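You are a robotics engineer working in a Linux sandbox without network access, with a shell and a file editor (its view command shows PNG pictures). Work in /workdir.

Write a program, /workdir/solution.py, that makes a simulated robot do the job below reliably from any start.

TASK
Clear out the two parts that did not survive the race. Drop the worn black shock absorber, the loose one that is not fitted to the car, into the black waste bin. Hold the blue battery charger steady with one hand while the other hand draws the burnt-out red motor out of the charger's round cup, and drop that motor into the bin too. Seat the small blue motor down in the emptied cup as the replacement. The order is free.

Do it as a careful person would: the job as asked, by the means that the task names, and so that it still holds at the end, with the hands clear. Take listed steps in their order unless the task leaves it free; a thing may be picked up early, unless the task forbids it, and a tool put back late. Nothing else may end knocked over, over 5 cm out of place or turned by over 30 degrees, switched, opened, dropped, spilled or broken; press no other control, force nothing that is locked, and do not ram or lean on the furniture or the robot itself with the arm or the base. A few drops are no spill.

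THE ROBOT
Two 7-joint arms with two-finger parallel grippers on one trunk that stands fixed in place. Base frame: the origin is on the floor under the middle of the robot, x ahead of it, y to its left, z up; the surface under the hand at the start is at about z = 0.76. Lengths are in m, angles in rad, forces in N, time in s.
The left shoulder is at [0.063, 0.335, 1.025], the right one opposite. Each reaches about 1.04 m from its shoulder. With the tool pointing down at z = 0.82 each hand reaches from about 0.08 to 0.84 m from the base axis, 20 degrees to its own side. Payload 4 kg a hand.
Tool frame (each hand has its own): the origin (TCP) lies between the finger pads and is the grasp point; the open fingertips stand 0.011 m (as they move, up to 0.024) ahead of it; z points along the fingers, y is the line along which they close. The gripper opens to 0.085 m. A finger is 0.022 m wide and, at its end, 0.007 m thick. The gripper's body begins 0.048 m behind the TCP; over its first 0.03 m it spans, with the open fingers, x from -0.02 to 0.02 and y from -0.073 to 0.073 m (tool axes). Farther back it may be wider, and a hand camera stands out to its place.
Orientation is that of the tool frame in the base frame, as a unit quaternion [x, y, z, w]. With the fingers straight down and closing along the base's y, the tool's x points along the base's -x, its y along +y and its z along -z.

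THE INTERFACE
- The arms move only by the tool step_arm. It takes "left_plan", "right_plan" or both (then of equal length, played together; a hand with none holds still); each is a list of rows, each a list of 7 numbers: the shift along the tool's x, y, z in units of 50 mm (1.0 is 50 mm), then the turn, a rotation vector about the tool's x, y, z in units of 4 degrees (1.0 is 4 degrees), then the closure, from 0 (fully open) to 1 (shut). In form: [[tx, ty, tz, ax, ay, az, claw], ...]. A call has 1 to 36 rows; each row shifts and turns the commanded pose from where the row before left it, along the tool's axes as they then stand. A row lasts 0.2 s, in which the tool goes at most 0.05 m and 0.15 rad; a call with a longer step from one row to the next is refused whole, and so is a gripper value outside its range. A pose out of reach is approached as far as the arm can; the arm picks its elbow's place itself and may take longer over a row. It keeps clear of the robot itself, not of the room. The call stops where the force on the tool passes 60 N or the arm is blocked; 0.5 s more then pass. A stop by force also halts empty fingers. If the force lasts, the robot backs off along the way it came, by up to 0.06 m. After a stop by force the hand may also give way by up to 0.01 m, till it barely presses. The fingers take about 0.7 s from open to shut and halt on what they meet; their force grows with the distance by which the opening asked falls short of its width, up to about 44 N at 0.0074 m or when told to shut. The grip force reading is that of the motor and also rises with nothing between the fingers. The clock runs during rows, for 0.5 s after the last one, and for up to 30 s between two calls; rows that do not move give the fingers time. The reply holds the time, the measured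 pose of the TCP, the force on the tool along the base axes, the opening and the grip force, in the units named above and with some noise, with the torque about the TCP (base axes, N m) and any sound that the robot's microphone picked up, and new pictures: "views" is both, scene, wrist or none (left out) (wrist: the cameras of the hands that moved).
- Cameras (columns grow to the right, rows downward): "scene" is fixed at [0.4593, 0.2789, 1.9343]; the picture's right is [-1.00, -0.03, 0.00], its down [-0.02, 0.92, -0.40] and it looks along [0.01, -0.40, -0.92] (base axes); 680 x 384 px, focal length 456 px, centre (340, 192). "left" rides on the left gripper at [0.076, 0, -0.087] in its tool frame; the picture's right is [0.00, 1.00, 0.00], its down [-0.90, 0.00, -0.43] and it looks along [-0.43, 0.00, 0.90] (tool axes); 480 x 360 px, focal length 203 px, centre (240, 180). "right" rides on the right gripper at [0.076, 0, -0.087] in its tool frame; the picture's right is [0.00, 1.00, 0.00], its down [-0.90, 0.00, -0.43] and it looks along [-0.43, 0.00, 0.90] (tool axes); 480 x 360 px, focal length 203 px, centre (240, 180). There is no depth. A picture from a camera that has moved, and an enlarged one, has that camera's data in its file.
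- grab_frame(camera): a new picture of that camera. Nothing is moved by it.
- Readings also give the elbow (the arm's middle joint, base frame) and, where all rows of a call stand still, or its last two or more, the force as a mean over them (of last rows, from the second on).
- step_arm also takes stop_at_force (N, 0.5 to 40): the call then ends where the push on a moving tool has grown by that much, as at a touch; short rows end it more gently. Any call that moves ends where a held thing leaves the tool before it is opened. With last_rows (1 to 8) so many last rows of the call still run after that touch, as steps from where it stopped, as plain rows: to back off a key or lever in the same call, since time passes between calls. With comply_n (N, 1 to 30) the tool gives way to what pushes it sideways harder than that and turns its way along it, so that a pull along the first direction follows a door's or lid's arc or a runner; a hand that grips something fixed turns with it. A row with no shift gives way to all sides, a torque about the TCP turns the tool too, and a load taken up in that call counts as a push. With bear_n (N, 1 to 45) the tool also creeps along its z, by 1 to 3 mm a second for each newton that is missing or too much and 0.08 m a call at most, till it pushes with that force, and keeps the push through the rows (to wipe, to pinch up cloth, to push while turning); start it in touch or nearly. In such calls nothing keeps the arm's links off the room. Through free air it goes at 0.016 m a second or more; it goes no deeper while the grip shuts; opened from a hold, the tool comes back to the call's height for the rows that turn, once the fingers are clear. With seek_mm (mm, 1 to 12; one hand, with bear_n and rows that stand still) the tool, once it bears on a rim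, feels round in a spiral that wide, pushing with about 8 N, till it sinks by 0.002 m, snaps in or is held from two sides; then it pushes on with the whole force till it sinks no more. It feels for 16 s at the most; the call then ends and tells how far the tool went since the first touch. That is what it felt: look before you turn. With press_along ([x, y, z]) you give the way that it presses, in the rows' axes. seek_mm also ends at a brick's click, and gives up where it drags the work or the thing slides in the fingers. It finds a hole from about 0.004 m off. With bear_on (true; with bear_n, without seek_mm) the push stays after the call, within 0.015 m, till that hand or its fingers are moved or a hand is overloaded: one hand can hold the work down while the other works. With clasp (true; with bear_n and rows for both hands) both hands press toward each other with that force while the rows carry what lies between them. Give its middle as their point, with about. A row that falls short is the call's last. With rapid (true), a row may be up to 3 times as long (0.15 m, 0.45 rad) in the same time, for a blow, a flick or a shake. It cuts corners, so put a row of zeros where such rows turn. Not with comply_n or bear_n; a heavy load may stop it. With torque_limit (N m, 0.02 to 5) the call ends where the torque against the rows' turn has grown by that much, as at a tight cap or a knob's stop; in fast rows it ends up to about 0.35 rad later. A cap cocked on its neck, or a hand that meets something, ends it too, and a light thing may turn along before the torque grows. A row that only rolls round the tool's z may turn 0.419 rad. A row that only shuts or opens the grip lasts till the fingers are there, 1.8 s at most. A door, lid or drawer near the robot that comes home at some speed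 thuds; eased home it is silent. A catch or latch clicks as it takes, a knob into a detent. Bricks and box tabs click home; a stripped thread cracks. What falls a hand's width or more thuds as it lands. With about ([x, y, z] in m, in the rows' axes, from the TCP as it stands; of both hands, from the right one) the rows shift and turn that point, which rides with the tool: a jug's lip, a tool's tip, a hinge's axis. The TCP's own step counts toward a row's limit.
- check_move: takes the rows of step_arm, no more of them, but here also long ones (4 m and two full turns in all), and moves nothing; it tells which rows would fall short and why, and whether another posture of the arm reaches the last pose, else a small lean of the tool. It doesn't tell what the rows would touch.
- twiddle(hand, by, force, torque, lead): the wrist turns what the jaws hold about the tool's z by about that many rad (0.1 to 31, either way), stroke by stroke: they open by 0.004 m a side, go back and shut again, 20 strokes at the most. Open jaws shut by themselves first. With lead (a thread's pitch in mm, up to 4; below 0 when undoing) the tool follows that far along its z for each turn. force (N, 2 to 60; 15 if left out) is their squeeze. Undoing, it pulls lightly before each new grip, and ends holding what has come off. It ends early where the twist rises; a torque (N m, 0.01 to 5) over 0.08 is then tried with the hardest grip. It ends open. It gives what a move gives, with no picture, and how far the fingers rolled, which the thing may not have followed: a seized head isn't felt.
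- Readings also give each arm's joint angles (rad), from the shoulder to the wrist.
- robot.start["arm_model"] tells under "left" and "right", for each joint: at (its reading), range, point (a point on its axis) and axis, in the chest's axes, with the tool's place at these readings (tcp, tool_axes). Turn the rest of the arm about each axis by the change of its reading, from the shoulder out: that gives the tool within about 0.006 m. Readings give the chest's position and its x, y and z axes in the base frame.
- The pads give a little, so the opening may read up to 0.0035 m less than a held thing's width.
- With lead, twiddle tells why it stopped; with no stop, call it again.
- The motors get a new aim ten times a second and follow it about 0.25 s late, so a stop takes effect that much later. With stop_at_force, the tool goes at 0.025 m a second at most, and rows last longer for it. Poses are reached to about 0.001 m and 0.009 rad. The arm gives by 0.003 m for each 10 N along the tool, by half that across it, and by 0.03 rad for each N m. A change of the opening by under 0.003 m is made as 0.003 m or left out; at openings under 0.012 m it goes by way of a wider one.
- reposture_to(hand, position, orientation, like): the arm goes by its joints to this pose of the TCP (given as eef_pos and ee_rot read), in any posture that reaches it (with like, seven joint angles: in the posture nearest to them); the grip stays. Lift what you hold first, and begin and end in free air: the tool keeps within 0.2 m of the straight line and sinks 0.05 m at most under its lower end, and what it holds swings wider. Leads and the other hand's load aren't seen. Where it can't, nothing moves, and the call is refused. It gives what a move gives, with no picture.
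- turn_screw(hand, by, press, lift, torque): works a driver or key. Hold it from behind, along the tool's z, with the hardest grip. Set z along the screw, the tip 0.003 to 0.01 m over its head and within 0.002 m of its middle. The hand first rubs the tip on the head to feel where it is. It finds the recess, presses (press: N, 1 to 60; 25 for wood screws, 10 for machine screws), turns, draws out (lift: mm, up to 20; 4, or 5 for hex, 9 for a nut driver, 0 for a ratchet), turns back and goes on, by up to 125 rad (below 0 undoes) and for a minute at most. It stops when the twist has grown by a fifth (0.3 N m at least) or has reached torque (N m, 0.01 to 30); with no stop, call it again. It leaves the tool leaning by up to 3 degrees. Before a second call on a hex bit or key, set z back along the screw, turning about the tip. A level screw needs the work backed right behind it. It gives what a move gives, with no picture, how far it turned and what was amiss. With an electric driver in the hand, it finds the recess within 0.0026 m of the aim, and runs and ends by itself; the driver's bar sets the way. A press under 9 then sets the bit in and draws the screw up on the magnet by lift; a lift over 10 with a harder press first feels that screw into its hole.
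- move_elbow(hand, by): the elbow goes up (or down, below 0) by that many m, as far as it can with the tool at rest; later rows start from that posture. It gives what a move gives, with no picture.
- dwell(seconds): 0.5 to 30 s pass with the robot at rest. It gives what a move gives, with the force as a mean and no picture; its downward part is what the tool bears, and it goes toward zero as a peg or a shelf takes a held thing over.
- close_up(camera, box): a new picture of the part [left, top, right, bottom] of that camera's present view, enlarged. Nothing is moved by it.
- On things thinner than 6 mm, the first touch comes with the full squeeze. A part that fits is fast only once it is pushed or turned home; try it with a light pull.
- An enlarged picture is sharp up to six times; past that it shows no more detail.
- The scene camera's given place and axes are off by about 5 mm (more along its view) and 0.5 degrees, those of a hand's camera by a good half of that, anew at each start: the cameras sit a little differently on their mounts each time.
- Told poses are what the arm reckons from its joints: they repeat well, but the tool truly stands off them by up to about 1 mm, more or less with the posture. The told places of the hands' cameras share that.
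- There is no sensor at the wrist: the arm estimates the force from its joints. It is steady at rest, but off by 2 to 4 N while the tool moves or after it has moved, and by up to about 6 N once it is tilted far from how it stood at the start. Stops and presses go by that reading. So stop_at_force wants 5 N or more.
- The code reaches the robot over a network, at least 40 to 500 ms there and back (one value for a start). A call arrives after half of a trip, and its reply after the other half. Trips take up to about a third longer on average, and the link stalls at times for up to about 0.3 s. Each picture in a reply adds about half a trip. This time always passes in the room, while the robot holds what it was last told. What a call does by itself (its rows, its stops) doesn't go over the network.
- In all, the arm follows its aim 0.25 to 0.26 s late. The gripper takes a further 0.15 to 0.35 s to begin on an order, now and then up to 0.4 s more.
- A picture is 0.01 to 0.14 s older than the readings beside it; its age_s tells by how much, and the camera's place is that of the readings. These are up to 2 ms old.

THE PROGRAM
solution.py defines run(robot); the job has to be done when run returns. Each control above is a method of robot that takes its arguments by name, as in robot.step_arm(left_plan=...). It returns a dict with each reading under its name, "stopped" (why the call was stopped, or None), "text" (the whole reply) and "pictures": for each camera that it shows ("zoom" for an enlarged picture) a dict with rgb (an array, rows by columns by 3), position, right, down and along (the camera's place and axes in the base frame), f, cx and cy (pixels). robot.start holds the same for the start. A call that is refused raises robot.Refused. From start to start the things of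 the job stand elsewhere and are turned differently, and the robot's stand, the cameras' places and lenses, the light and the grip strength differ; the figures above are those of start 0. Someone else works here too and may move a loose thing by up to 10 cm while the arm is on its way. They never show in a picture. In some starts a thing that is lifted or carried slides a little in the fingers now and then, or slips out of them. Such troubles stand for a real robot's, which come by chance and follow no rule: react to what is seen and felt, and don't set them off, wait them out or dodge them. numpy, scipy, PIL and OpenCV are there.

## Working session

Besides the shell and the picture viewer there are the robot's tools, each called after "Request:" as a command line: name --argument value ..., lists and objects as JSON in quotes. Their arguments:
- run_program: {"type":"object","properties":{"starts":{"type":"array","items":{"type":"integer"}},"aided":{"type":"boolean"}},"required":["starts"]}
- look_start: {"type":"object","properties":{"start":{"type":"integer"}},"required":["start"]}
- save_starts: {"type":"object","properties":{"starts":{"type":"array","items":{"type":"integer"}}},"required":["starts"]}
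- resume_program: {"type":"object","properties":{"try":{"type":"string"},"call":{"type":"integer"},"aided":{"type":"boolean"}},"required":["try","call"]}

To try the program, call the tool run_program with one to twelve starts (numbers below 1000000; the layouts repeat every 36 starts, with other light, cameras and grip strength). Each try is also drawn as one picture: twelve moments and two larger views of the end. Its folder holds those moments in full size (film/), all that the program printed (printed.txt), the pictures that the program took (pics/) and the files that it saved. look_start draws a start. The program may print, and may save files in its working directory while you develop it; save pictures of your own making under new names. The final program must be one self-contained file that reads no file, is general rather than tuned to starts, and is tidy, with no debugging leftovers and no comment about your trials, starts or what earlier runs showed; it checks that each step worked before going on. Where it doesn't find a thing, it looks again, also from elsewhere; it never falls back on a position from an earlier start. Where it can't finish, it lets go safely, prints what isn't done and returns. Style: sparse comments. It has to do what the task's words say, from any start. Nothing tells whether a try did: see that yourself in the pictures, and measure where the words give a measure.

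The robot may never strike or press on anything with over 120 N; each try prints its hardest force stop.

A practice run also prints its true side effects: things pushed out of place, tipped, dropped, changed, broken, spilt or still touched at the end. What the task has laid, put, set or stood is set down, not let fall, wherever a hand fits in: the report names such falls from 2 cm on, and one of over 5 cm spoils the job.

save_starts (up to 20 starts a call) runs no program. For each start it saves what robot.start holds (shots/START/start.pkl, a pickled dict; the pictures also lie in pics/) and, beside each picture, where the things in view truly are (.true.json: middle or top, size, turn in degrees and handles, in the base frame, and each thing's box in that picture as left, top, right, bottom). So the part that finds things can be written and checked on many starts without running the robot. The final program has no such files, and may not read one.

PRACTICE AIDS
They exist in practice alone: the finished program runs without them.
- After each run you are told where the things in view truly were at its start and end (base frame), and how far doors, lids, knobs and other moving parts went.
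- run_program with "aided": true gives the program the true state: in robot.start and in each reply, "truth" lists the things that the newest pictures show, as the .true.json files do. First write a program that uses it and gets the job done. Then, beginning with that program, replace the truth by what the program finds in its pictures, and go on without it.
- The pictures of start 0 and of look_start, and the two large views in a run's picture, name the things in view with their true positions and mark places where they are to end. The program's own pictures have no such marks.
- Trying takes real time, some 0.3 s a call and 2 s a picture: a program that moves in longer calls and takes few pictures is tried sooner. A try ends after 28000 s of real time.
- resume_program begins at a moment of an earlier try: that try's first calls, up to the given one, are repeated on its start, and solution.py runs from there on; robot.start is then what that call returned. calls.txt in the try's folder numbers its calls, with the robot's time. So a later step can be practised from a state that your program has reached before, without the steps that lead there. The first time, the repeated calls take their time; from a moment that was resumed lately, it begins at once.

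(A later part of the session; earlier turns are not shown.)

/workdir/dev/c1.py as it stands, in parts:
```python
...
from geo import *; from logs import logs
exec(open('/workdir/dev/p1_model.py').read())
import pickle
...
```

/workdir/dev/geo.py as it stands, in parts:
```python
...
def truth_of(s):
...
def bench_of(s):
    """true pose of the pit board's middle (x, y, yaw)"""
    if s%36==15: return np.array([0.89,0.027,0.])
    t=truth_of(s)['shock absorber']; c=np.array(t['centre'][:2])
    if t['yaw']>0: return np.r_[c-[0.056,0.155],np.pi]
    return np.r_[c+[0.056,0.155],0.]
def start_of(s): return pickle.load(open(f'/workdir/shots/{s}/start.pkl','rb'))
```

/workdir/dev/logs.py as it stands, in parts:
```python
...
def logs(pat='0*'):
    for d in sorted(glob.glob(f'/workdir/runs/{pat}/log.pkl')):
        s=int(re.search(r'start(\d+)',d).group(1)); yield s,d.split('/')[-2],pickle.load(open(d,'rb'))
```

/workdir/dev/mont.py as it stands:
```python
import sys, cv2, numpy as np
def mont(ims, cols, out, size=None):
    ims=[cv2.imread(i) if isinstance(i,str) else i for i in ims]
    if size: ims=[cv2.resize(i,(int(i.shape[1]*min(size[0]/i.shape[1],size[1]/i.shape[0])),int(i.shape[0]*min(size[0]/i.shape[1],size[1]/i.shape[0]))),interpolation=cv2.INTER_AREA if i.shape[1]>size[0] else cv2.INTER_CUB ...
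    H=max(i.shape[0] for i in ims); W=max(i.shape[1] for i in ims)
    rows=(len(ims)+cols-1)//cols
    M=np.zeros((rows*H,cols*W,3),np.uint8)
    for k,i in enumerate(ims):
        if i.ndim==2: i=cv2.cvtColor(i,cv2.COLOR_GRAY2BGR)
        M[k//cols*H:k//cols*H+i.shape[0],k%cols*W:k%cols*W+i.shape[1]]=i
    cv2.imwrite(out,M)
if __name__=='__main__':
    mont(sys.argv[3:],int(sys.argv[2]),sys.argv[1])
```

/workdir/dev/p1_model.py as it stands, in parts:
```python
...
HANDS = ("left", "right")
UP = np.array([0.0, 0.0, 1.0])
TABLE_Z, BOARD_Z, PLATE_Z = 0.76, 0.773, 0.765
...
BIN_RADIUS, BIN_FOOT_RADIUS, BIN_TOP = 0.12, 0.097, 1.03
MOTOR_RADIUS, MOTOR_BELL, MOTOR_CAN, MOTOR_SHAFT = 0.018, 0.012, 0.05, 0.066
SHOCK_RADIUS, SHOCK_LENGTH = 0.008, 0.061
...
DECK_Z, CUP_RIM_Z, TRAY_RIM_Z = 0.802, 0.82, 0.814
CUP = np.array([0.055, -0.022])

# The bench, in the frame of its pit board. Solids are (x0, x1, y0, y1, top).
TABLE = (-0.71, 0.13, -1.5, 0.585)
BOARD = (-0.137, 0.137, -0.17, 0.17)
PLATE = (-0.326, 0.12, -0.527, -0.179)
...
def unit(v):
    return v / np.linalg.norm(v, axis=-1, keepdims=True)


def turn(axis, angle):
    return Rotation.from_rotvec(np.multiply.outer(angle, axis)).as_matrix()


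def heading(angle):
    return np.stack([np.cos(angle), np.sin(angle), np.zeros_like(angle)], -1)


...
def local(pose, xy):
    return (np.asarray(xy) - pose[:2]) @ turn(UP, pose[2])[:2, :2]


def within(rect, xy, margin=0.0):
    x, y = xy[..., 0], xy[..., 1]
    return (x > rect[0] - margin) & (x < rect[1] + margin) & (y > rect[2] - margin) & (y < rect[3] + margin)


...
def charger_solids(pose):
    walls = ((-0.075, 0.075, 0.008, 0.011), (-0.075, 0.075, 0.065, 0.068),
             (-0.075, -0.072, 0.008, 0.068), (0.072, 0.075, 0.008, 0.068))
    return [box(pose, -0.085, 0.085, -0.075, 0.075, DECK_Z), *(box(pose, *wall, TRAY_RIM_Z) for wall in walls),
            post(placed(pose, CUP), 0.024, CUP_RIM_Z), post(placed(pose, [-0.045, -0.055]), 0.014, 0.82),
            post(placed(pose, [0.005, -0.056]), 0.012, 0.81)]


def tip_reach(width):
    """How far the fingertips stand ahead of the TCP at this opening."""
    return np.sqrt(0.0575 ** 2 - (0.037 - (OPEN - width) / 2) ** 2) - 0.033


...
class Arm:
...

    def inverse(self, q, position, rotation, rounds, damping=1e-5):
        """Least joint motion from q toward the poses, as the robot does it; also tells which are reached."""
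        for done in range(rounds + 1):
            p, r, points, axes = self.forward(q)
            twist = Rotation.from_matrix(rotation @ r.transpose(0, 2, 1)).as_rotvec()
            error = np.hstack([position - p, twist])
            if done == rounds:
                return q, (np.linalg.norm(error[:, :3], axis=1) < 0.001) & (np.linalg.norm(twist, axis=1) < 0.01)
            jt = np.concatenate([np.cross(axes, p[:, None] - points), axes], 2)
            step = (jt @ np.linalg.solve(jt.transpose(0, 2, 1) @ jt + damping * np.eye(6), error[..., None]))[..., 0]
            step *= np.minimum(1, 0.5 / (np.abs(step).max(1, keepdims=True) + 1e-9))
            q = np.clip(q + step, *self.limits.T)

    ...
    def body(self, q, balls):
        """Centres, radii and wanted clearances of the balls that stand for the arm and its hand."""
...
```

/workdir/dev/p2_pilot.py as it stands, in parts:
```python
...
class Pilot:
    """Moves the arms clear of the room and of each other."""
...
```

View /workdir/v/a.png

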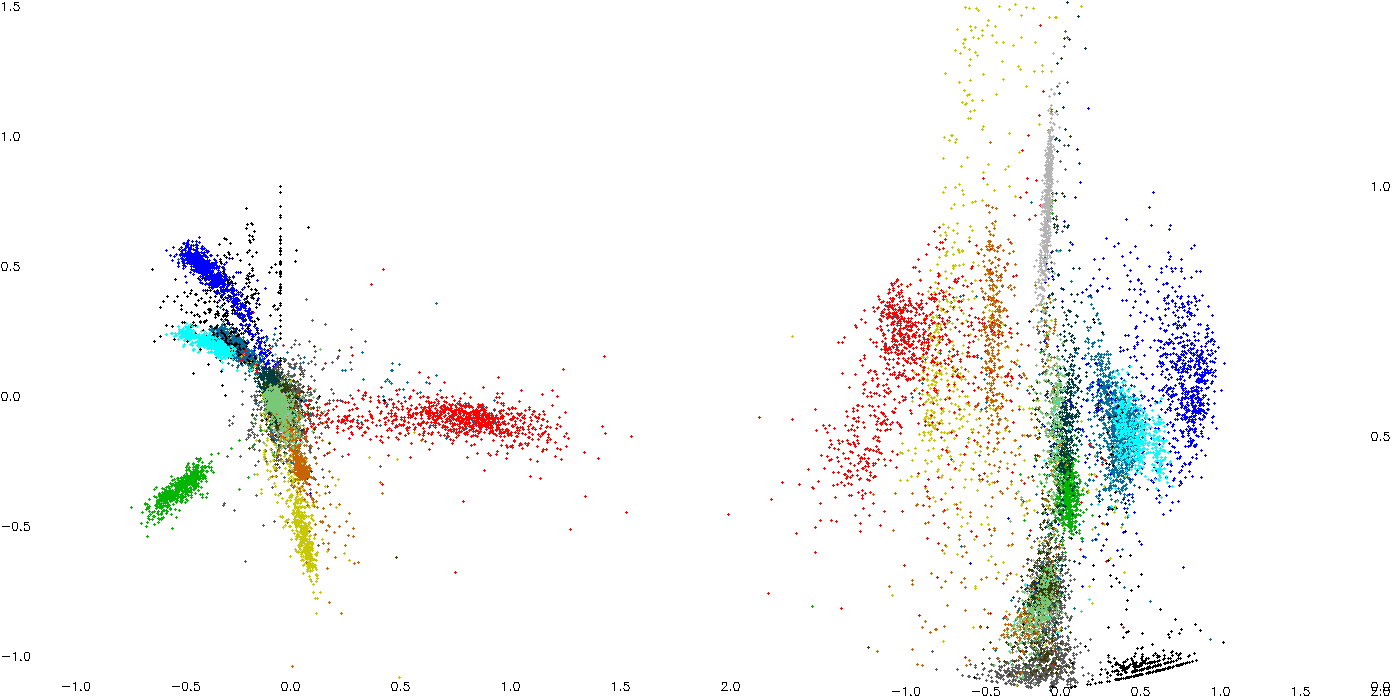

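```bash
cd /workdir; cat > dev/p3_vision.py <<'E'


def drum(kind, radius, z0, z1, centre=(0.0, 0.0), top_radius=None):
    ring = heading(np.arange(32) * np.pi / 16)
    return kind, np.vstack([ring * radius + [*centre, z0], ring * (top_radius or radius) + [*centre, z1]])


def slab(kind, x0, x1, y0, y1, z0, z1=None):
    return kind, np.array(list(itertools.product((x0, x1), (y0, y1), (z0, z1 or z0))))


def joined(*parts):
    return parts[0][0], np.vstack([corners for _, corners in parts])


def motor_looks(colour):
    return [joined(drum(colour, 0.018, 0.013, 0.0495), drum(colour, 0.0165, 0.013, 0.051)), drum("dark", 0.017, 0, 0.01),
            drum("any", 0.0178, 0.01, 0.013), drum("any", 0.0062, 0.051, 0.0545), drum("any", 0.0016, 0.0545, 0.066)]


# How the things look: convex parts in the thing's frame, each with its kind of colour, the main one first.
LOOKS = {
    "bench": [slab("rough", -0.85, 0.27, -1.2, 0.72, -0.001), slab("plain", *TABLE, 0.0),
              slab("rough", -0.265, 0.037, -0.517, -0.183, 0.005), slab("dark", -0.68, -0.465, -0.718, -0.548, 0.02),
              slab("deck", -0.357, -0.122, 0.415, 0.582, 0.003), slab("green", -0.333, -0.267, 0.258, 0.355, 0.03),
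              slab("dark", -0.418, -0.368, 0.203, 0.26, 0.01), slab("brass", -0.41, -0.365, -0.72, -0.585, 0.02),
              slab("green", -0.338, -0.293, -0.71, -0.575, 0.02), slab("any", -0.046, 0.126, 0.191, 0.596, 0.0, 0.3),
              slab("any", 0.054, 0.128, -0.136, 0.042, 0.0, 0.15), slab("any", -0.71, 0.13, -1.5, -0.75, 0.001)],
    "bin": [drum("dark", BIN_FOOT_RADIUS, 0.0, BIN_TOP - TABLE_Z, top_radius=BIN_RADIUS)],
    "charger": [joined(slab("deck", -0.085, 0.085, -0.072, 0.072, -0.04, -0.001),
                       slab("deck", -0.082, 0.082, -0.075, 0.075, -0.04, -0.001)),
                slab("brass", -0.07, -0.048, 0.024, 0.052, 0.0), slab("brass", 0.048, 0.07, 0.024, 0.052, 0.0),
                slab("dark", -0.074, 0.008, -0.027, -0.003, 0.0), *(slab("dark", *wall, 0.0, 0.012) for wall in TRAY_WALLS),
                drum("dark", 0.012, 0.0, 0.016, (-0.045, -0.055)), drum("cup", 0.0235, 0.0, 0.018, CUP)],
    "red": motor_looks("red"),
    "blue": motor_looks("blue"),
    "shock": [drum("plum", 0.006, -0.01, 0.016), drum("dim", 0.008, -0.022, -0.01), drum("dim", 0.0035, -0.03, -0.022),
              drum("dim", 0.007, 0.016, 0.019), drum("gold", 0.0028, 0.021, 0.03)],
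    "plug": [slab("dark", -0.018, 0.018, -0.018, 0.018, 0.0, 0.036)],
}
# The mix of red, green and blue in which each kind stands out.
CONTRAST = {"deck": (-1, 0, 1), "dark": (-0.3, -0.3, -0.3), "cup": (-0.3, -0.3, -0.3), "brass": (1, 0.5, -0.5),
            "red": (1, -1, 0), "blue": (-0.3, -1, 1.1), "dim": (-0.3, -0.3, -0.3), "plum": (0.2, -1, 0.2),
            "gold": (0.5, 0.5, -1)}


def ramp(x, zero, one):
    return np.clip((x - zero) / (one - zero), 0, 1)


def sort_colours(colour):
    """How much each pixel of a white-balanced picture is of each kind of colour."""
    red, green, blue = cv2.split(np.log(colour + 0.06))
    warm, cool, light = red - green, blue - green, colour.max(2)
    lit = ramp(light, 0.08, 0.16)
    kinds = {
        "dark": ramp(light, 0.38, 0.26),
        "dim": ramp(light, 0.7, 0.55),
        "plain": ramp(np.hypot(warm, cool), 0.16, 0.1) * ramp(light, 0.58, 0.72),
        "deck": ramp(cool - warm, 0.12, 0.24) * ramp(cool, 0.02, 0.08) * ramp(cool, 0.36, 0.28) * lit,
        "blue": ramp(cool, 0.26, 0.34) * ramp(warm, -0.05, -0.15) * lit,
        "red": ramp(warm, 0.35, 0.55) * ramp(cool, -0.4, -0.28) * lit,
        "green": ramp(warm, -0.15, -0.3) * ramp(cool, -0.05, -0.15) * lit,
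        "gold": ramp(cool, -0.15, -0.3) * ramp(warm, -0.15, -0.05) * lit,
        "plum": ramp(warm + cool, 0.12, 0.25) * ramp(warm, -0.25, -0.15) * ramp(cool, -0.08, -0.02) * lit,
    }
    kinds["brass"] = np.maximum(kinds["gold"] * ramp(cool, -0.28, -0.38), ramp(light, 1.15, 1.3))
    kinds["cup"] = np.max([kinds[k] for k in ("dark", "red", "blue", "brass")], axis=0)
    kinds["rough"] = 1 - kinds["plain"]
    return kinds


def fill(image, polygon, value):
    cv2.fillConvexPoly(image, np.round(np.clip(polygon, -1e4, 1e4) * 16).astype(np.int32), value, shift=4)


def sample(image, pixels):
    return cv2.remap(image, pixels.astype(np.float32), None, cv2.INTER_LINEAR)


def rings(centres, radii):
    """Directions that graze the balls, seen from the origin."""
    distance = np.linalg.norm(centres, axis=1, keepdims=True)
    line, sine = centres / distance, np.minimum(radii[:, None] / distance, 0.99)
    side = unit(np.cross(line, [0.6, 0.8, 0.01]))
    angle = np.arange(16)[:, None, None] * np.pi / 8
    rim = line * np.sqrt(1 - sine ** 2) + sine * (side * np.cos(angle) + np.cross(line, side) * np.sin(angle))
    return rim.transpose(1, 0, 2)


class View:
    """A picture with its camera, sorted by colour, and without the robot's own parts."""

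    def __init__(self, picture, white, centres, radii):
        self.eye, self.f = np.array(picture["position"]), picture["f"]
        self.axes = np.array([picture[key] for key in ("right", "down", "along")])
        self.centre = np.array([picture["cx"], picture["cy"]]) - 0.5
        colour = cv2.GaussianBlur(np.array(picture["rgb"], np.float32), (0, 0), 0.7)
        self.size = np.array(colour.shape[1::-1])
        self.free = np.ones(colour.shape[:2], np.float32)
        for rim in rings(centres - self.eye, radii):
            if (rim @ self.axes[2]).min() > 0.02:
                fill(self.free, self.project(self.eye + rim), 0)
        self.white = self.bench_colour(colour) if white is None else white
        self.colour = (colour / self.white).astype(np.float32)
        self.kinds = sort_colours(self.colour)
        self.match = {kind: (share - 0.4) / 0.6 * self.free for kind, share in self.kinds.items()}

    def bench_colour(self, colour):
        x, y = np.meshgrid(np.arange(0.25, 0.95, 0.01), np.arange(-0.5, 0.5, 0.01))
        pixels = self.project(np.dstack([x, y, 0 * x + TABLE_Z]))
        seen = sample(colour, pixels)[sample(self.free, pixels) > 0.9]
        seen = seen if len(seen) > 300 else colour.reshape(-1, 3)
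        seen = seen[np.argsort(seen.sum(1))]
        return np.median(seen[int(0.65 * len(seen)):int(0.92 * len(seen))], axis=0)

    def project(self, points):
        ahead = (points - self.eye) @ self.axes.T
        return self.f * ahead[..., :2] / np.maximum(ahead[..., 2:], 0.004) + self.centre

    def on_level(self, pixel, z):
        ray = np.r_[(pixel - self.centre) / self.f, 1] @ self.axes
        return self.eye + ray * (z - self.eye[2]) / min(ray[2], -1e-3)

    def outlines(self, name, pose):
        """Kind, corners and their pixels of each part's outline, the rearmost part first."""
        height, found = (self.eye - pose[0]) @ pose[1][:, 2], []
        for kind, corners in sorted(LOOKS[name], key=lambda part: -abs(height - part[1][:, 2].mean())):
            pixels = self.project(corners @ pose[1].T + pose[0])
            hull = cv2.convexHull(pixels.astype(np.float32), returnPoints=False)[:, 0]
            found.append((kind, corners[hull], pixels[hull]))
        return found

    def likeness(self, name, pose):
        """How well the thing in this pose explains the picture (up to 1), and the share of it that is in view."""
        outlines = self.outlines(name, pose)
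        pixels = np.vstack([outline[2] for outline in outlines])
        span = np.ptp(pixels, axis=0).max()
        if span > 4 * self.size[0] or span < 4 or np.any(pixels.max(0) < 0) or np.any(pixels.min(0) > self.size):
            return 0.0, 0.0
        step = max(span / 70, 0.5)
        corner, count = pixels.min(0) - 6 * step, (np.ptp(pixels, axis=0) / step + 13).astype(int)
        label = np.zeros(count[::-1], np.uint8)
        for k, (_, _, polygon) in enumerate(outlines):
            fill(label, (polygon - corner) / step, k + 1)
        warp = np.array([[step, 0, corner[0]], [0, step, corner[1]]])

        def crop(image):
            return cv2.warpAffine(image, warp, tuple(count), flags=cv2.INTER_LINEAR | cv2.WARP_INVERSE_MAP)

        total, area, free = 0.0, 1e-6, crop(self.free)
        for kind in {outline[0] for outline in outlines} - {"any"}:
            mask = np.array([False] + [outline[0] == kind for outline in outlines])[label]
            total, area = total + crop(self.match[kind])[mask].sum(), area + mask.sum()
        seen = free[label > 0].mean()
        around = (cv2.dilate(label, np.ones((11, 11))) > 0) & (cv2.dilate(label, np.ones((3, 3))) == 0)
        spill = (crop(self.kinds[LOOKS[name][0][0]]) * free)[around].mean()
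        return (total / area - 0.7 * spill) / max(seen, 0.05), seen

    def edges(self, name, pose, reach):
        """Points on the thing's outlines, their normals in the picture, and the pixels of the edges found there."""
        outlines = self.outlines(name, pose)
        label = np.zeros(self.size[::-1], np.float32)
        for k, (_, _, polygon) in enumerate(outlines):
            fill(label, polygon, k + 1)
        kinds = np.array(["any"] + [outline[0] for outline in outlines])
        mixes = np.array([CONTRAST.get(kind, (0, 0, 0)) for kind in kinds], float)
        points, normals, owners = [], [], []
        for k, (_, corners, polygon) in enumerate(outlines):
            sides = np.roll(polygon, -1, 0) - polygon
            lengths = np.linalg.norm(sides, axis=1)
            run = np.r_[0, np.cumsum(lengths)]
            place = np.interp(np.arange(1, run[-1], 3), run, np.arange(len(run)))
            side = place.astype(int)
            points.append(corners[side] + (np.roll(corners, -1, 0) - corners)[side] * (place - side)[:, None])
            normals.append(sides[side, ::-1] * [1, -1] / lengths[side, None])
            owners.append(np.full(len(side), k + 1))
        points, normals, owners = np.vstack(points), np.vstack(normals), np.concatenate(owners)
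        pixels = self.project(points @ pose[1].T + pose[0])
        offsets = np.arange(-reach - 1, reach + 1.1, 0.5)
        lines = pixels[:, None] + normals[:, None] * offsets[:, None]
        inner, outer = cv2.remap(label, (pixels[:, None] + normals[:, None] * [[-1.5], [1.5]]).astype(np.float32),
                                 None, cv2.INTER_NEAREST).astype(int).T
        mix = mixes[inner] - mixes[outer]
        profile = (sample(self.colour, lines) * mix[:, None]).sum(2)
        slope = profile[:, :-4] - profile[:, 4:]
        peak = np.argmax(slope * np.exp(-0.5 * (offsets[2:-2] / reach) ** 2), axis=1).clip(1, slope.shape[1] - 2)
        before, top, after = (slope[np.arange(len(peak)), peak + k] for k in (-1, 0, 1))
        good = (inner == owners) & (outer < owners) & (sample(self.free, lines).min(1) > 0.9)
        good &= (top > 0.035) & (top >= before) & (top >= after)
        found = offsets[peak + 2] + 0.25 * (after - before) / np.maximum(2 * top - before - after, 1e-6)
        return points[good], normals[good], (pixels + normals * found[:, None])[good]

    def fit(self, name, pose, give, axes=np.eye(3), reach=0.005):
        """Lays the thing's outlines on the picture's edges; give is its freedom along and about the axes."""
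        middle = LOOKS[name][0][1].mean(0)
        scale = self.f / np.linalg.norm(pose[0] - self.eye)

        def moved(x):
            rotation = Rotation.from_rotvec(axes @ (x[3:] * give[3:])).as_matrix() @ pose[1]
            return pose[0] + axes @ (x[:3] * give[:3]) + (pose[1] - rotation) @ middle, rotation

        def misses(x):
            p, r = moved(x)
            return ((self.project(points @ r.T + p) - pixels) * normals).sum(1)

        x, give = np.zeros(6), np.array(give)
        for share in (1, 0.7, 0.4, 0.2, 0.1):
            width = max(reach * scale * share, 2.0)
            points, normals, pixels = self.edges(name, moved(x), int(np.ceil(width)))
            if len(points) < 12:
                break
            for _ in range(3):
                miss = misses(x)
                slopes = np.array([misses(x + 1e-3 * e) - miss for e in np.eye(6)]) * 1e3
                weighted = slopes * min(1, 40 / len(miss)) / (0.3 * width) ** 2 / (1 + (miss / (0.4 * width)) ** 2) ** 2
                x = x - np.linalg.solve(weighted @ slopes.T + np.eye(6), weighted @ miss + x)
        return moved(x)

    def blobs(self, kind, z):
        """Pixels at the middle of the larger patches of a kind of colour that lie over the floor."""
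        mask = cv2.morphologyEx(np.uint8(self.kinds[kind] * self.free > 0.5), cv2.MORPH_CLOSE, np.ones((3, 3)))
        _, _, stats, middles = cv2.connectedComponentsWithStats(mask)
        return [pixel for pixel, area in zip(middles[1:], stats[1:, 4]) if area >= 8
                and area * (np.linalg.norm(self.on_level(pixel, z) - self.eye) / self.f) ** 2 > 8e-5]


def upright(x, y, z, yaw=0.0):
    return np.array([x, y, z]), turn(UP, yaw)


def yaw_of(pose):
    return np.arctan2(pose[1][1, 0], pose[1][0, 0])


def likeness(views, name, pose):
    scores, shares = np.array([view.likeness(name, pose) for view in views]).T
    return scores @ shares / max(shares.sum(), 0.5)


def polish(views, name, pose, step, swing=0.0):
    """Shifts and turns the thing on its level for as long as that makes it more like the pictures."""
    best, moves = likeness(views, name, pose), np.vstack([np.eye(3), -np.eye(3)] if swing else [np.eye(2, 3), -np.eye(2, 3)])
    for share in (1, 0.5, 0.25):
        for _ in range(8):
            tries = [(pose[0] + [x, y, 0], turn(UP, yaw) @ pose[1]) for x, y, yaw in moves * [step, step, swing] * share]
            scores = [likeness(views, name, candidate) for candidate in tries]
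            if max(scores) <= best:
                break
            best, pose = max(scores), tries[np.argmax(scores)]
    return best, pose


def overlay(views, name, z, level, cell, yaws, most=3):
    """Poses at height z in which the thing's top view lies best on the pictures, flattened to a level."""
    half = int(max(np.abs(corners[:, :2]).max() for _, corners in LOOKS[name]) * 1.1 / cell) + 1
    xs, ys = np.arange(-half, 1.3 / cell + half) * cell, np.arange(-0.9 / cell - half, 0.9 / cell + half) * cell
    x, y = np.meshgrid(xs, ys)
    pixels = [view.project(np.dstack([x, y, 0 * x + level])) for view in views]
    kinds = sorted({kind for kind, _ in LOOKS[name]} - {"any"})
    plans = {kind: sum(sample(view.match[kind], at) for view, at in zip(views, pixels)) for kind in kinds}
    scores = []
    for yaw in yaws:
        label = np.zeros((2 * half + 1, 2 * half + 1), np.uint8)
        for kind, corners in LOOKS[name]:
            polygon = cv2.convexHull(np.float32(corners @ turn(UP, yaw)[:2].T / cell + half))
            fill(label, polygon, kinds.index(kind) + 1 if kind in kinds else 0)
        masks = [np.float32(label == k + 1) for k in range(len(kinds))]
        scores.append(sum(cv2.matchTemplate(plans[kind], mask, cv2.TM_CCORR) / np.sqrt(mask.sum() + 1)
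                          for kind, mask in zip(kinds, masks)))
    scores, poses = np.array(scores), []
    for _ in range(most):
        k, row, column = np.unravel_index(np.argmax(scores), scores.shape)
        poses.append(upright(xs[column + half], ys[row + half], z, yaws[k]))
        alike = np.cos(yaws - yaws[k]) > 0.8
        scores[alike, max(row - half // 2, 0):row + half // 2, max(column - half // 2, 0):column + half // 2] = -np.inf
    return poses
E
python3 - <<'E'
p='/workdir/dev/p1_model.py'; s=open(p).read()
s=s.replace('''CUP = np.array([0.055, -0.022])
''','''CUP = np.array([0.055, -0.022])
TRAY_WALLS = ((-0.075, 0.075, 0.008, 0.011), (-0.075, 0.075, 0.065, 0.068),
              (-0.075, -0.072, 0.008, 0.068), (0.072, 0.075, 0.008, 0.068))
''')
s=s.replace('''    walls = ((-0.075, 0.075, 0.008, 0.011), (-0.075, 0.075, 0.065, 0.068),
             (-0.075, -0.072, 0.008, 0.068), (0.072, 0.075, 0.008, 0.068))
''','').replace("for wall in walls)","for wall in TRAY_WALLS)")
open(p,'w').write(s)
E
cat > dev/vt.py <<'E'
import sys,time; sys.path.insert(0,'/workdir/dev')
from geo import *; from logs import logs
exec(''.join(open('/workdir/dev/'+f).read() for f in ('p1_model.py','p2_pilot.py','p3_vision.py')))
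class Rb:
    def __init__(s,st): s.start=st
def bodies(pilot):
    b=[pilot.body(h) for h in HANDS]
    return np.vstack([x[0][0] for x in b]),np.concatenate([x[1] for x in b])*1.1+0.001
def start_views(s):
    st=start_of(s); pilot=Pilot(Rb(st))
    return pilot,{c:View(p,None,*bodies(pilot)) for c,p in st['pictures'].items()}
def show(v,items=(),k=1):
    im=np.clip(v.colour[:,:,::-1]*200,0,255); im=(im*(0.55+0.45*v.free[...,None])+(1-v.free[...,None])*[0,40,0]).astype(np.uint8)
    im=cv2.resize(im,None,fx=k,fy=k,interpolation=cv2.INTER_CUBIC)
    for n,pose in items:
        for _,_,poly in v.outlines(n,pose): cv2.polylines(im,[np.round(np.clip((poly+.5)*k-.5,-1e4,1e4)*16).astype(np.int32)],True,(0,255,255),1,cv2.LINE_AA,4)
    return im
def wrap(a): return (a+180)%360-180
E
cat > dev/vt1.py <<'E'
exec(open('/workdir/dev/vt.py').read())
for s in map(int,sys.argv[1:]):
    t=time.time(); pilot,V=start_views(s); views=list(V.values()); T=truth_of(s); b=bench_of(s)
    be=overlay(views,'bench',TABLE_Z,0.77,0.01,np.radians(np.arange(0,360,5)),1)[0]; t1=time.time()
    bs,bi=max((polish(views,'bin',p,0.02) for p in overlay(views,'bin',TABLE_Z,0.98,0.01,np.zeros(1))),key=lambda x:x[0])
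    cs=sorted((polish(views,'charger',p,0.008,0.1) for p in overlay(views,'charger',DECK_Z,DECK_Z,0.005,np.radians(np.arange(0,360,10)),4)),key=lambda x:-x[0]); ch=cs[0][1]
    c=T['battery charger']
    print(s,'bench',((be[0][:2]-b[:2])*1000).round(),wrap(np.degrees(yaw_of(be)-b[2])).round(),'bin',((bi[0][:2]-T['waste bin']['centre'][:2])*1000).round(),round(bs,2),'ch',((ch[0][:2]-c['centre'][:2])*1000).round(),wrap(np.degrees(yaw_of(ch))-c['yaw']).round(),np.round([x[0] for x in cs[:2]],2),f'{t1-t:.1f} {time.time()-t1:.1f}')
E
export OMP_NUM_THREADS=1 OPENBLAS_NUM_THREADS=1; python3 dev/vt1.py $(seq 0 19) > /tmp/f1.txt 2>&1 & python3 dev/vt1.py $(seq 20 39) > /tmp/f2.txt 2>&1; wait; cat /tmp/f1.txt /tmp/f2.txt
```

```text
0 bench [10.  3.] 0.0 bin [ 5. -2.] 0.7 ch [8. 4.] 1.0 [ 0.47 -0.09] 1.7 0.5
1 bench [ 0. -7.] 0.0 bin [-4. -2.] 0.69 ch [ 2. -1.] 1.0 [0.48 0.23] 1.6 0.5
2 bench [0. 3.] 0.0 bin [-2.  0.] 0.82 ch [-1.  1.] -0.0 [ 0.54 -0.06] 1.5 0.4
3 bench [10. -7.] 0.0 bin [ 3. -5.] 0.8 ch [ 9. -3.] 0.0 [ 0.4  -0.09] 1.6 0.4
4 bench [0. 3.] 0.0 bin [ 1. -4.] 0.67 ch [-2. -1.] -0.0 [0.42 0.18] 1.6 0.6
5 bench [10.  3.] 0.0 bin [1. 6.] 0.73 ch [4. 8.] 0.0 [ 0.49 -0.06] 1.6 0.6
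6 bench [0. 3.] 0.0 bin [3. 3.] 0.79 ch [-1.  0.] 1.0 [0.47 0.47] 1.6 0.5
7 bench [ 0. -7.] 0.0 bin [ 3. -3.] 0.8 ch [ 3. -2.] -0.0 [ 0.45 -0.08] 1.6 0.5
8 bench [0. 7.] 0.0 bin [8. 7.] 0.8 ch [5. 1.] 1.0 [ 0.31 -0.12] 1.6 0.5
9 bench [0. 3.] 0.0 bin [2. 0.] 0.84 ch [-3.  3.] 0.0 [ 0.35 -0.1 ] 1.6 0.4
10 bench [0. 3.] 0.0 bin [ 3. -4.] 0.75 ch [-4.  1.] 2.0 [ 0.44 -0.04] 1.6 0.5
11 bench [0. 3.] 0.0 bin [ 2. -1.] 0.75 ch [2. 4.] 1.0 [0.49 0.17] 1.6 0.5
12 bench [0. 3.] 0.0 bin [-1. -5.] 0.82 ch [0. 0.] 0.0 [0.61 0.61] 1.6 0.5
13 bench [10.  3.] 0.0 bin [  1. -12.] 0.73 ch [2. 0.] -0.0 [ 0.49 -0.07] 1.5 0.5
14 bench [10.  3.] 0.0 bin [-3.  2.] 0.79 ch [3. 4.] -1.0 [ 0.52 -0.1 ] 1.5 0.4
15 bench [10. 43.] 0.0 bin [7. 1.] 0.72 ch [ 3. -1.] -1.0 [0.58 0.21] 1.5 0.5
16 bench [10.  3.] 0.0 bin [ 6. -4.] 0.79 ch [7. 2.] -1.0 [0.29 0.29] 1.5 0.7
17 bench [-10.  -3.] 0.0 bin [-2.  1.] 0.81 ch [-5.  0.] -1.0 [ 0.47 -0.11] 1.6 0.5
18 bench [ 0. -7.] 0.0 bin [-3. -6.] 0.74 ch [ 1. -3.] -1.0 [ 0.52 -0.1 ] 1.6 0.5
19 bench [ 0. -7.] 0.0 bin [-3. -5.] 0.74 ch [-3. -3.] -2.0 [0.41 0.18] 1.6 0.5
20 bench [0. 3.] 0.0 bin [-2.  3.] 0.72 ch [-2.  1.] 0.0 [0.44 0.01] 1.7 0.5
21 bench [10.  3.] 0.0 bin [1. 0.] 0.84 ch [ 5. -1.] 0.0 [0.38 0.1 ] 1.6 0.5
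22 bench [ 0. -7.] 0.0 bin [  1. -13.] 0.84 ch [ 0. -5.] -0.0 [0.58 0.19] 1.5 0.5
23 bench [0. 3.] 0.0 bin [ 1. -9.] 0.78 ch [ 0. -3.] -0.0 [ 0.52 -0.03] 1.6 0.5
24 bench [ 0. -7.] 0.0 bin [  0. -10.] 0.79 ch [-3. -7.] -0.0 [ 0.36 -0.05] 1.6 0.5
25 bench [0. 3.] 0.0 bin [-5. -3.] 0.82 ch [0. 6.] -0.0 [0.56 0.56] 1.6 0.5
26 bench [ 0. -7.] 0.0 bin [-3. -4.] 0.76 ch [0. 0.] -0.0 [0.56 0.56] 1.6 0.5
27 bench [ 0. -7.] 0.0 bin [-1. -6.] 0.78 ch [ 2. -2.] -0.0 [0.52 0.52] 1.6 0.6
28 bench [ 0. -7.] 0.0 bin [ -1. -10.] 0.61 ch [ 1. -2.] -3.0 [0.29 0.19] 1.6 0.6
29 bench [0. 3.] 0.0 bin [-12.   7.] 0.66 ch [1. 4.] 1.0 [0.53 0.53] 1.6 0.5
30 bench [ 0. -7.] 0.0 bin [-12. -20.] 0.6 ch [ 0. -3.] 0.0 [0.36 0.11] 1.6 0.5
31 bench [ 0. -7.] 0.0 bin [-4. -5.] 0.65 ch [ 3. -1.] 0.0 [0.57 0.19] 1.6 0.4
32 bench [0. 3.] 0.0 bin [ 0. -7.] 0.79 ch [2. 1.] 1.0 [ 0.56 -0.08] 1.6 0.4
33 bench [0. 3.] 0.0 bin [-4. -3.] 0.86 ch [3. 3.] -1.0 [0.62 0.62] 1.6 0.6
34 bench [10. -7.] 0.0 bin [ 4. -7.] 0.74 ch [ 6. -1.] 1.0 [0.52 0.16] 1.6 0.5
35 bench [-0. -7.] 0.0 bin [ 4. -1.] 0.82 ch [ 2. -1.] 1.0 [ 0.61 -0.08] 1.7 0.5
36 bench [ 0. -7.] 0.0 bin [0. 3.] 0.74 ch [ 3. -1.] 1.0 [ 0.55 -0.07] 1.7 0.5
37 bench [10.  3.] 0.0 bin [ 6. -2.] 0.75 ch [4. 2.] 1.0 [0.51 0.51] 1.7 0.6
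38 bench [10.  3.] 0.0 bin [  3. -10.] 0.81 ch [ 3. -1.] -2.0 [0.53 0.13] 1.7 0.5
39 bench [0. 3.] 0.0 bin [-12.   0.] 0.84 ch [3. 2.] 0.0 [ 0.56 -0.03] 1.7 0.5
```

```bash
cd /workdir; sed -i 's/return np.array(\[0.89,0.027,0.\])/return np.array([0.89,0.077,0.])/' dev/geo.py
python3 - <<'E'
p='/workdir/dev/p3_vision.py'; s=open(p).read()
s=s.replace('''        middle = LOOKS[name][0][1].mean(0)
        scale''','''        middle = middle_of(name)
        scale''')
s=s.replace('''def ramp(x''','''def middle_of(name):
    return LOOKS[name][0][1].mean(0)


def ramp(x''',1)
s=s.replace('''            tries = [(pose[0] + [x, y, 0], turn(UP, yaw) @ pose[1]) for x, y, yaw in moves * [step, step, swing] * share]
''','''            pivot = pose[1] @ middle_of(name)
            tries = [(pose[0] + [x, y, 0] + pivot - turn(UP, yaw) @ pivot, turn(UP, yaw) @ pose[1])
                     for x, y, yaw in moves * [step, step, swing] * share]
''')
s+='''

def ground(known, point):
    """Height of the surface under a point."""
    xy = local(known["bench"], point[:2])
    if within((-0.085, 0.085, -0.075, 0.075), local(known["charger"], point[:2])):
        return DECK_Z
    return BOARD_Z if within(BOARD, xy) else PLATE_Z if within(PLATE, xy) else TABLE_Z


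def rests(name, level):
    """Ways in which a small thing may rest: its rotation, and the height of its main part over the surface."""
    def tipped(tilt, count):
        return turn(UP, np.arange(count) * 2 * np.pi / count) @ turn([0, 1, 0], tilt)

    if name == "shock":
        return [(r, SHOCK_RADIUS) for r in tipped(np.pi / 2, 20)]
    if name == "plug":
        return [(turn(UP, yaw), 0.018) for yaw in (0, 0.5, 1)]
    leaning_in_cup = [(r, 0.036) for r in tipped(0.75, 10)] if level == DECK_Z else []
    return [(np.eye(3), 0.032), *((r, MOTOR_RADIUS) for r in tipped(np.pi / 2, 12)), *leaning_in_cup]


def spot(view, name, known, allowed):
    """The likeliest pose of a small thing in one picture, with its likeness."""
    found = []
    for pixel, level in itertools.product(view.blobs(LOOKS[name][0][0], BOARD_Z), (TABLE_Z, BOARD_Z, DECK_Z)):
        near = [view.on_level(pixel, level + height) for height in (0.005, 0.035)]
        if any(abs(ground(known, p) - level) < 0.007 and allowed(p) for p in near):
            poses = [(view.on_level(pixel, level + height) - r @ middle_of(name), r) for r, height in rests(name, level)]
            found += [(likeness([view], name, pose), pose) for pose in poses]
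    found.sort(key=lambda f: -f[0])
    polished = [polish([view], name, pose, 0.003, 0.12) for score, pose in found[:5] if score > -0.1]
    return max(polished, key=lambda f: f[0], default=(-1.0, None))
'''
open(p,'w').write(s)
E
cat >> dev/vt.py <<'E'
def xyyaw(p): return np.r_[p[0][:2],yaw_of(p)]
def true_poses(l,state):
    """update true poses from a log entry"""
    for t in l['truth']:
        n=t['name']
        if n=='battery charger': state['charger']=upright(*t['centre'][:2],DECK_Z,np.radians(t['yaw']))
        if n=='shock absorber': state['shock']=(np.array(t['centre']),turn(UP,np.radians(t['yaw']))@turn([0,1,0],np.pi/2))
        if n=='charger plug': state['plug']=upright(*t['centre'][:2],t['centre'][2]-0.02)
    state['motors']=[]
    for t in l['truth']:
        if t['name']=='electric motor':
            c=np.array(t['centre']); ax=UP
            sh=[u for u in l['truth'] if u['name']=='motor shaft' and np.linalg.norm(c-u['centre'])<0.02]
            if t['tilt']>3 and sh: ax=unit(np.array(sh[0]['axis'],float))
            state['motors'].append((c-ax*0.027,ax))
def log_views(pat,want):
    for s,d,L in logs(pat):
        pilot,V=start_views(s); st={}
        for i,l in enumerate(L):
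            true_poses(l,st)
            if not want(l): continue
            pilot.state=l['state']
            yield s,i,l,View(l['pic'],V[l['cam']].white,*bodies(pilot)),dict(st),{'bench':bench_of(s),'charger':xyyaw(st['charger'])},pilot
E
cat > dev/vt2.py <<'E'
exec(open('/workdir/dev/vt.py').read())
ims=[]; rng=np.random.default_rng(0)
last=None
for s,i,l,v,T,known,pilot in log_views('00[89]*',lambda l:l['cam']!='scene' and l['tag'] in('charger','red') and l['pic']['f']>260):
    t=T['charger']; p0=(t[0]+np.r_[rng.normal(size=2)*.004,0],turn(UP,rng.normal()*0.02)@t[1])
    sc,p1=polish([v],'charger',p0,0.004,0.04)
    p2=v.fit('charger',p1,[.01,.01,.004,.004,.004,.05])
    cup=p2[0]+p2[1]@np.r_[CUP,0]-t[0]-t[1]@np.r_[CUP,0]
    if s!=last: print('\n',s,end=': ')
    last=s
    print(l['cam'][0],round(sc,2),(v.axes@cup*1000).round(1),round(wrap(np.degrees(yaw_of(p2)-yaw_of(t))),1),end=' | ')
    if s in(2,6,10) and len(ims)<9 and (l['tag']=='red' or i%3==1): ims.append(show(v,[('charger',p2)]))
mont(ims,3,'v/a.png')
E
python3 dev/vt2.py
```

```text
 0: r 0.81 [ 0.2 -1.1  2. ] 0.9 | l 0.87 [-2.9  2.8 -6.2] -0.3 | l 0.86 [-2.3  0.6 -2.6] -0.8 | l 0.86 [-2.   0.3 -3.2] -0.9 | 
 1: l 0.75 [-0.9  4.4  2. ] 0.3 | r 0.87 [ 2.7 -0.9 -4.7] 0.1 | l 0.58 [-0.6  3.3  1.3] 0.2 | l 0.7 [-0.3  4.2 -4.1] 0.1 | 
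 5: r 0.77 [6.3 1.  5.7] 0.0 | l 0.82 [ 1.8 -2.9  0.7] -0.1 | l 0.17 [4.1 1.1 4. ] -0.5 | l 0.2 [5.1 1.  5.7] -0.5 | 
 8: r 0.77 [-7.2  1.1  0.1] -0.2 | l 0.79 [-1.3  0.6 -1.8] 0.1 | l 0.62 [-2.9  1.3  0.7] 0.1 | l 0.62 [-2.3  1.7  0.4] 0.1 | 
 10: l 0.66 [-1.2 -2.6  6.1] 0.6 | r 0.87 [-1.5 -0.  -3.2] 0.8 | r 0.54 [-1.5 -0.1 -1.6] 1.4 | l 0.69 [-3.  -2.8  6.1] 0.2 | l 0.72 [-3.3 -2.7  5.5] 0.2 | 
 11: l 0.72 [-4.   0.8  5.7] -0.2 | r 0.72 [ 3.  -0.2  0.3] -0.5 | l 0.64 [-4.8  1.   3.6] -0.3 | l 0.71 [-6.   2.   3.1] -0.3 | 
 2: l 0.73 [ 1.5  1.4 10. ] 0.2 | r 0.82 [ 4.6 -0.8 -0.5] 0.2 | l 0.6 [-1.4  2.1  9.4] -0.1 | l 0.68 [-1.6  2.1  8.6] -0.2 | 
 3: l 0.72 [2.4 0.9 1.6] -0.1 | r 0.87 [ 2.1 -1.7 -3.2] 0.0 | r 0.0 [-0.  -1.9 -0.2] 1.2 | Traceback (most recent call last):
  File "/workdir/dev/vt2.py", line 7, in <module>
    p2=v.fit('charger',p1,[.01,.01,.004,.004,.004,.05])
  File "<string>", line 666, in fit
  File "<string>", line 638, in edges
cv2.error: OpenCV(4.12.0) /io/opencv/modules/imgproc/src/imgwarp.cpp:1713: error: (-215:Assertion failed) dst.cols < SHRT_MAX && dst.rows < SHRT_MAX && src.cols < SHRT_MAX && src.rows < SHRT_MAX in function 'remap'
```

View /workdir/v/a.png

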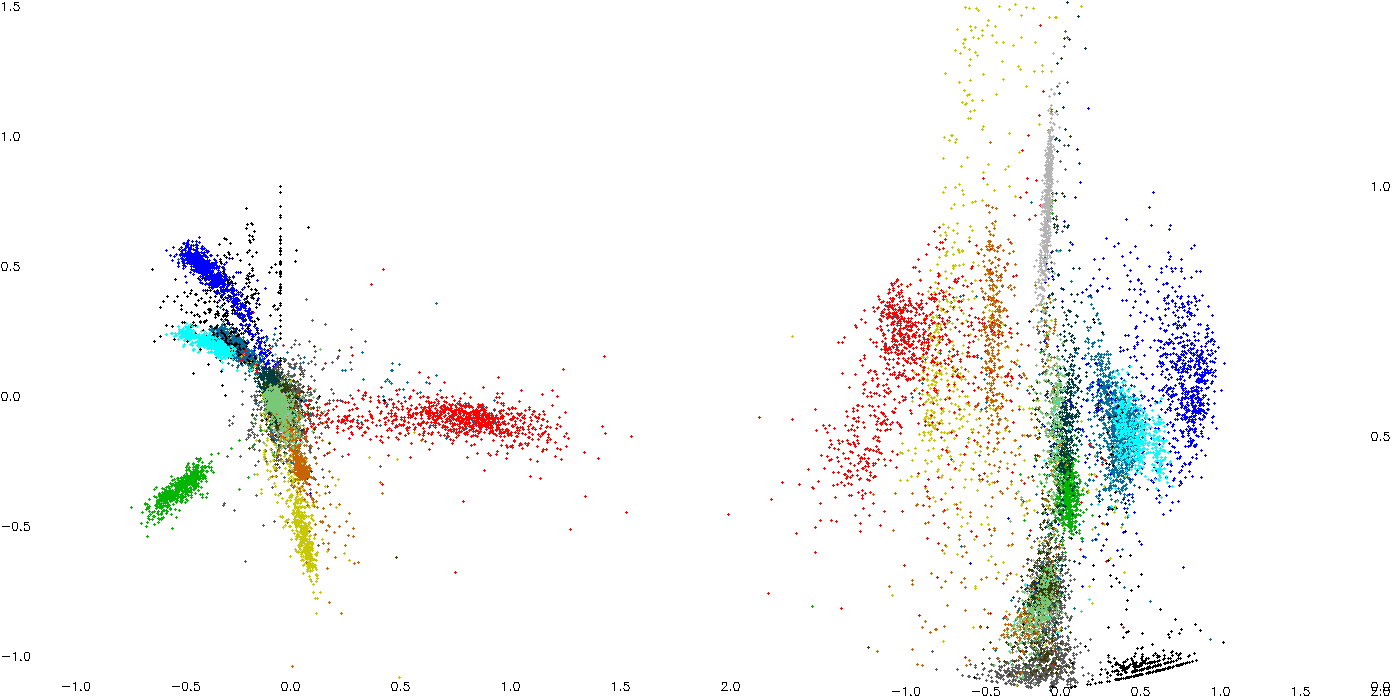

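```bash
cd /workdir; python3 - <<'E'
p='/workdir/dev/p3_vision.py'; s=open(p).read()
s=s.replace('''        points, normals, owners = np.vstack(points), np.vstack(normals), np.concatenate(owners)
        pixels = self.project(points @ pose[1].T + pose[0])
''','''        pixels = self.project(np.vstack(points) @ pose[1].T + pose[0])
        shown = np.all((pixels > 0) & (pixels < self.size), axis=1)
        points, normals, owners = (np.concatenate(part)[shown] for part in (points, normals, owners))
        pixels = pixels[shown]
        if not shown.any():
            return points, normals, pixels
''')
open(p,'w').write(s)
p='/workdir/dev/vt2.py'; s=open(p).read()
s=s.replace("if s in(2,6,10) and len(ims)<9 and (l['tag']=='red' or i%3==1)","if s in(2,5) and len(ims)<6 and (l['tag']=='red' or i<4 or L(l))").replace("last=None","last=None; seen=set()\ndef L(l):\n    k=(s,'x'); r=k not in seen and i>4; r and seen.add(k); return r")
open(p,'w').write(s)
E
python3 dev/vt2.py | tail -n 5
```

```text
 3: l 0.72 [2.4 0.9 1.6] -0.1 | r 0.87 [ 2.1 -1.7 -3.2] 0.0 | r 0.0 [-0.  -1.9 -0.2] 1.2 | l 0.0 [1.  0.8 0.8] -1.5 | l 0.0 [ 2.4 -0.5  4.2] 1.2 | l 0.0 [2.7 0.6 0.3] -1.9 | 
 4: l 0.78 [-3.5  0.9 -1.6] 0.3 | r 0.82 [ 2.6 -0.1  0.9] 0.2 | 
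 6: r 0.76 [-0.6  0.   1.8] -0.1 | l 0.62 [-0.9 -2.4 -1.2] 0.6 | l 0.7 [-0.3 -1.7  0.2] -0.2 | l 0.74 [-0.3 -1.6 -0.2] -0.2 | 
 7: r 0.71 [-2.2  3.2 10.2] 0.5 | l 0.82 [-2.8 -0.   2.1] -0.4 | l 0.75 [ 1.7 -2.9  6.6] -0.8 | l 0.79 [ 1.8 -3.   4.5] -0.8 | 
 9: r 0.63 [-1.1 -1.2  5.2] -0.1 | l 0.85 [ 1.  -3.7 -0.8] 0.3 | l 0.67 [ 1.2 -2.1  3. ] 0.1 | l 0.73 [ 1.6 -2.1  2.4] 0.2 | 
```

View /workdir/v/a.png

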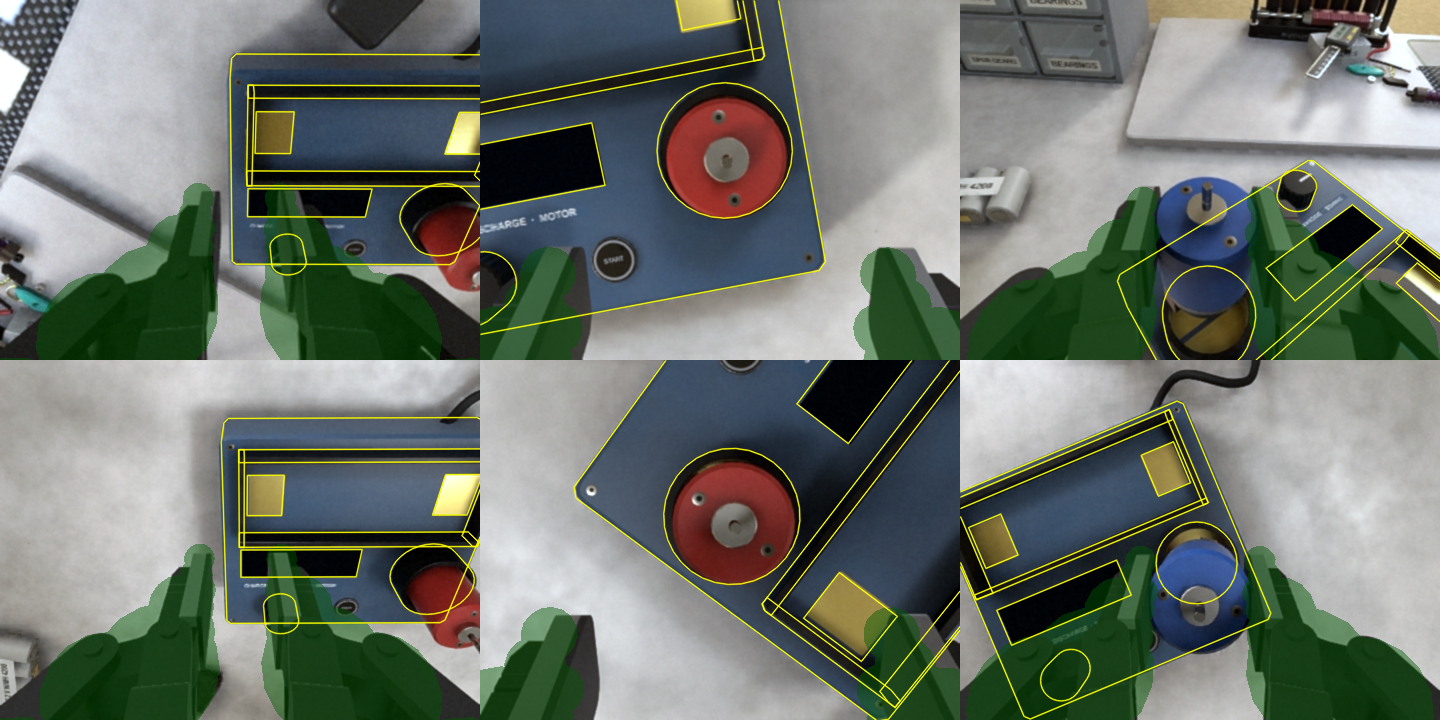

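```bash
cd /workdir; cat > dev/vt3.py <<'E'
exec(open('/workdir/dev/vt.py').read())
ims=[]
def fingers(w):
    t=tip_reach(w); return [slab('dim',-0.011,0.011,s*w/2,s*(w/2+0.0075),t-0.0375,t) for s in(-1,1)]
for s,i,l,v,T,known,pilot in log_views('009_start[46]',lambda l:l['cam']!='scene' and l['tag'] in('survey','blue','shock') and l['pic']['f']<260):
    if l['tag']=='blue' and len(ims)%3==2: continue
    LOOKS['fingers']=fingers(pilot.width(l['cam'])); v.free[:]=1
    p=pilot.pose(l['cam']); im=show(v,[('fingers',p)],3)
    ims.append(im[570:900,420:1020]); print(s,l['tag'],l['cam'],pilot.width(l['cam']))
mont(ims[:6],2,'v/a.png')
E
python3 dev/vt3.py
```

```text
4 survey left 0.0221
4 blue left 0.0599
4 shock left 0.0361
6 survey left 0.0505
6 blue left 0.0603
6 shock right 0.036
```

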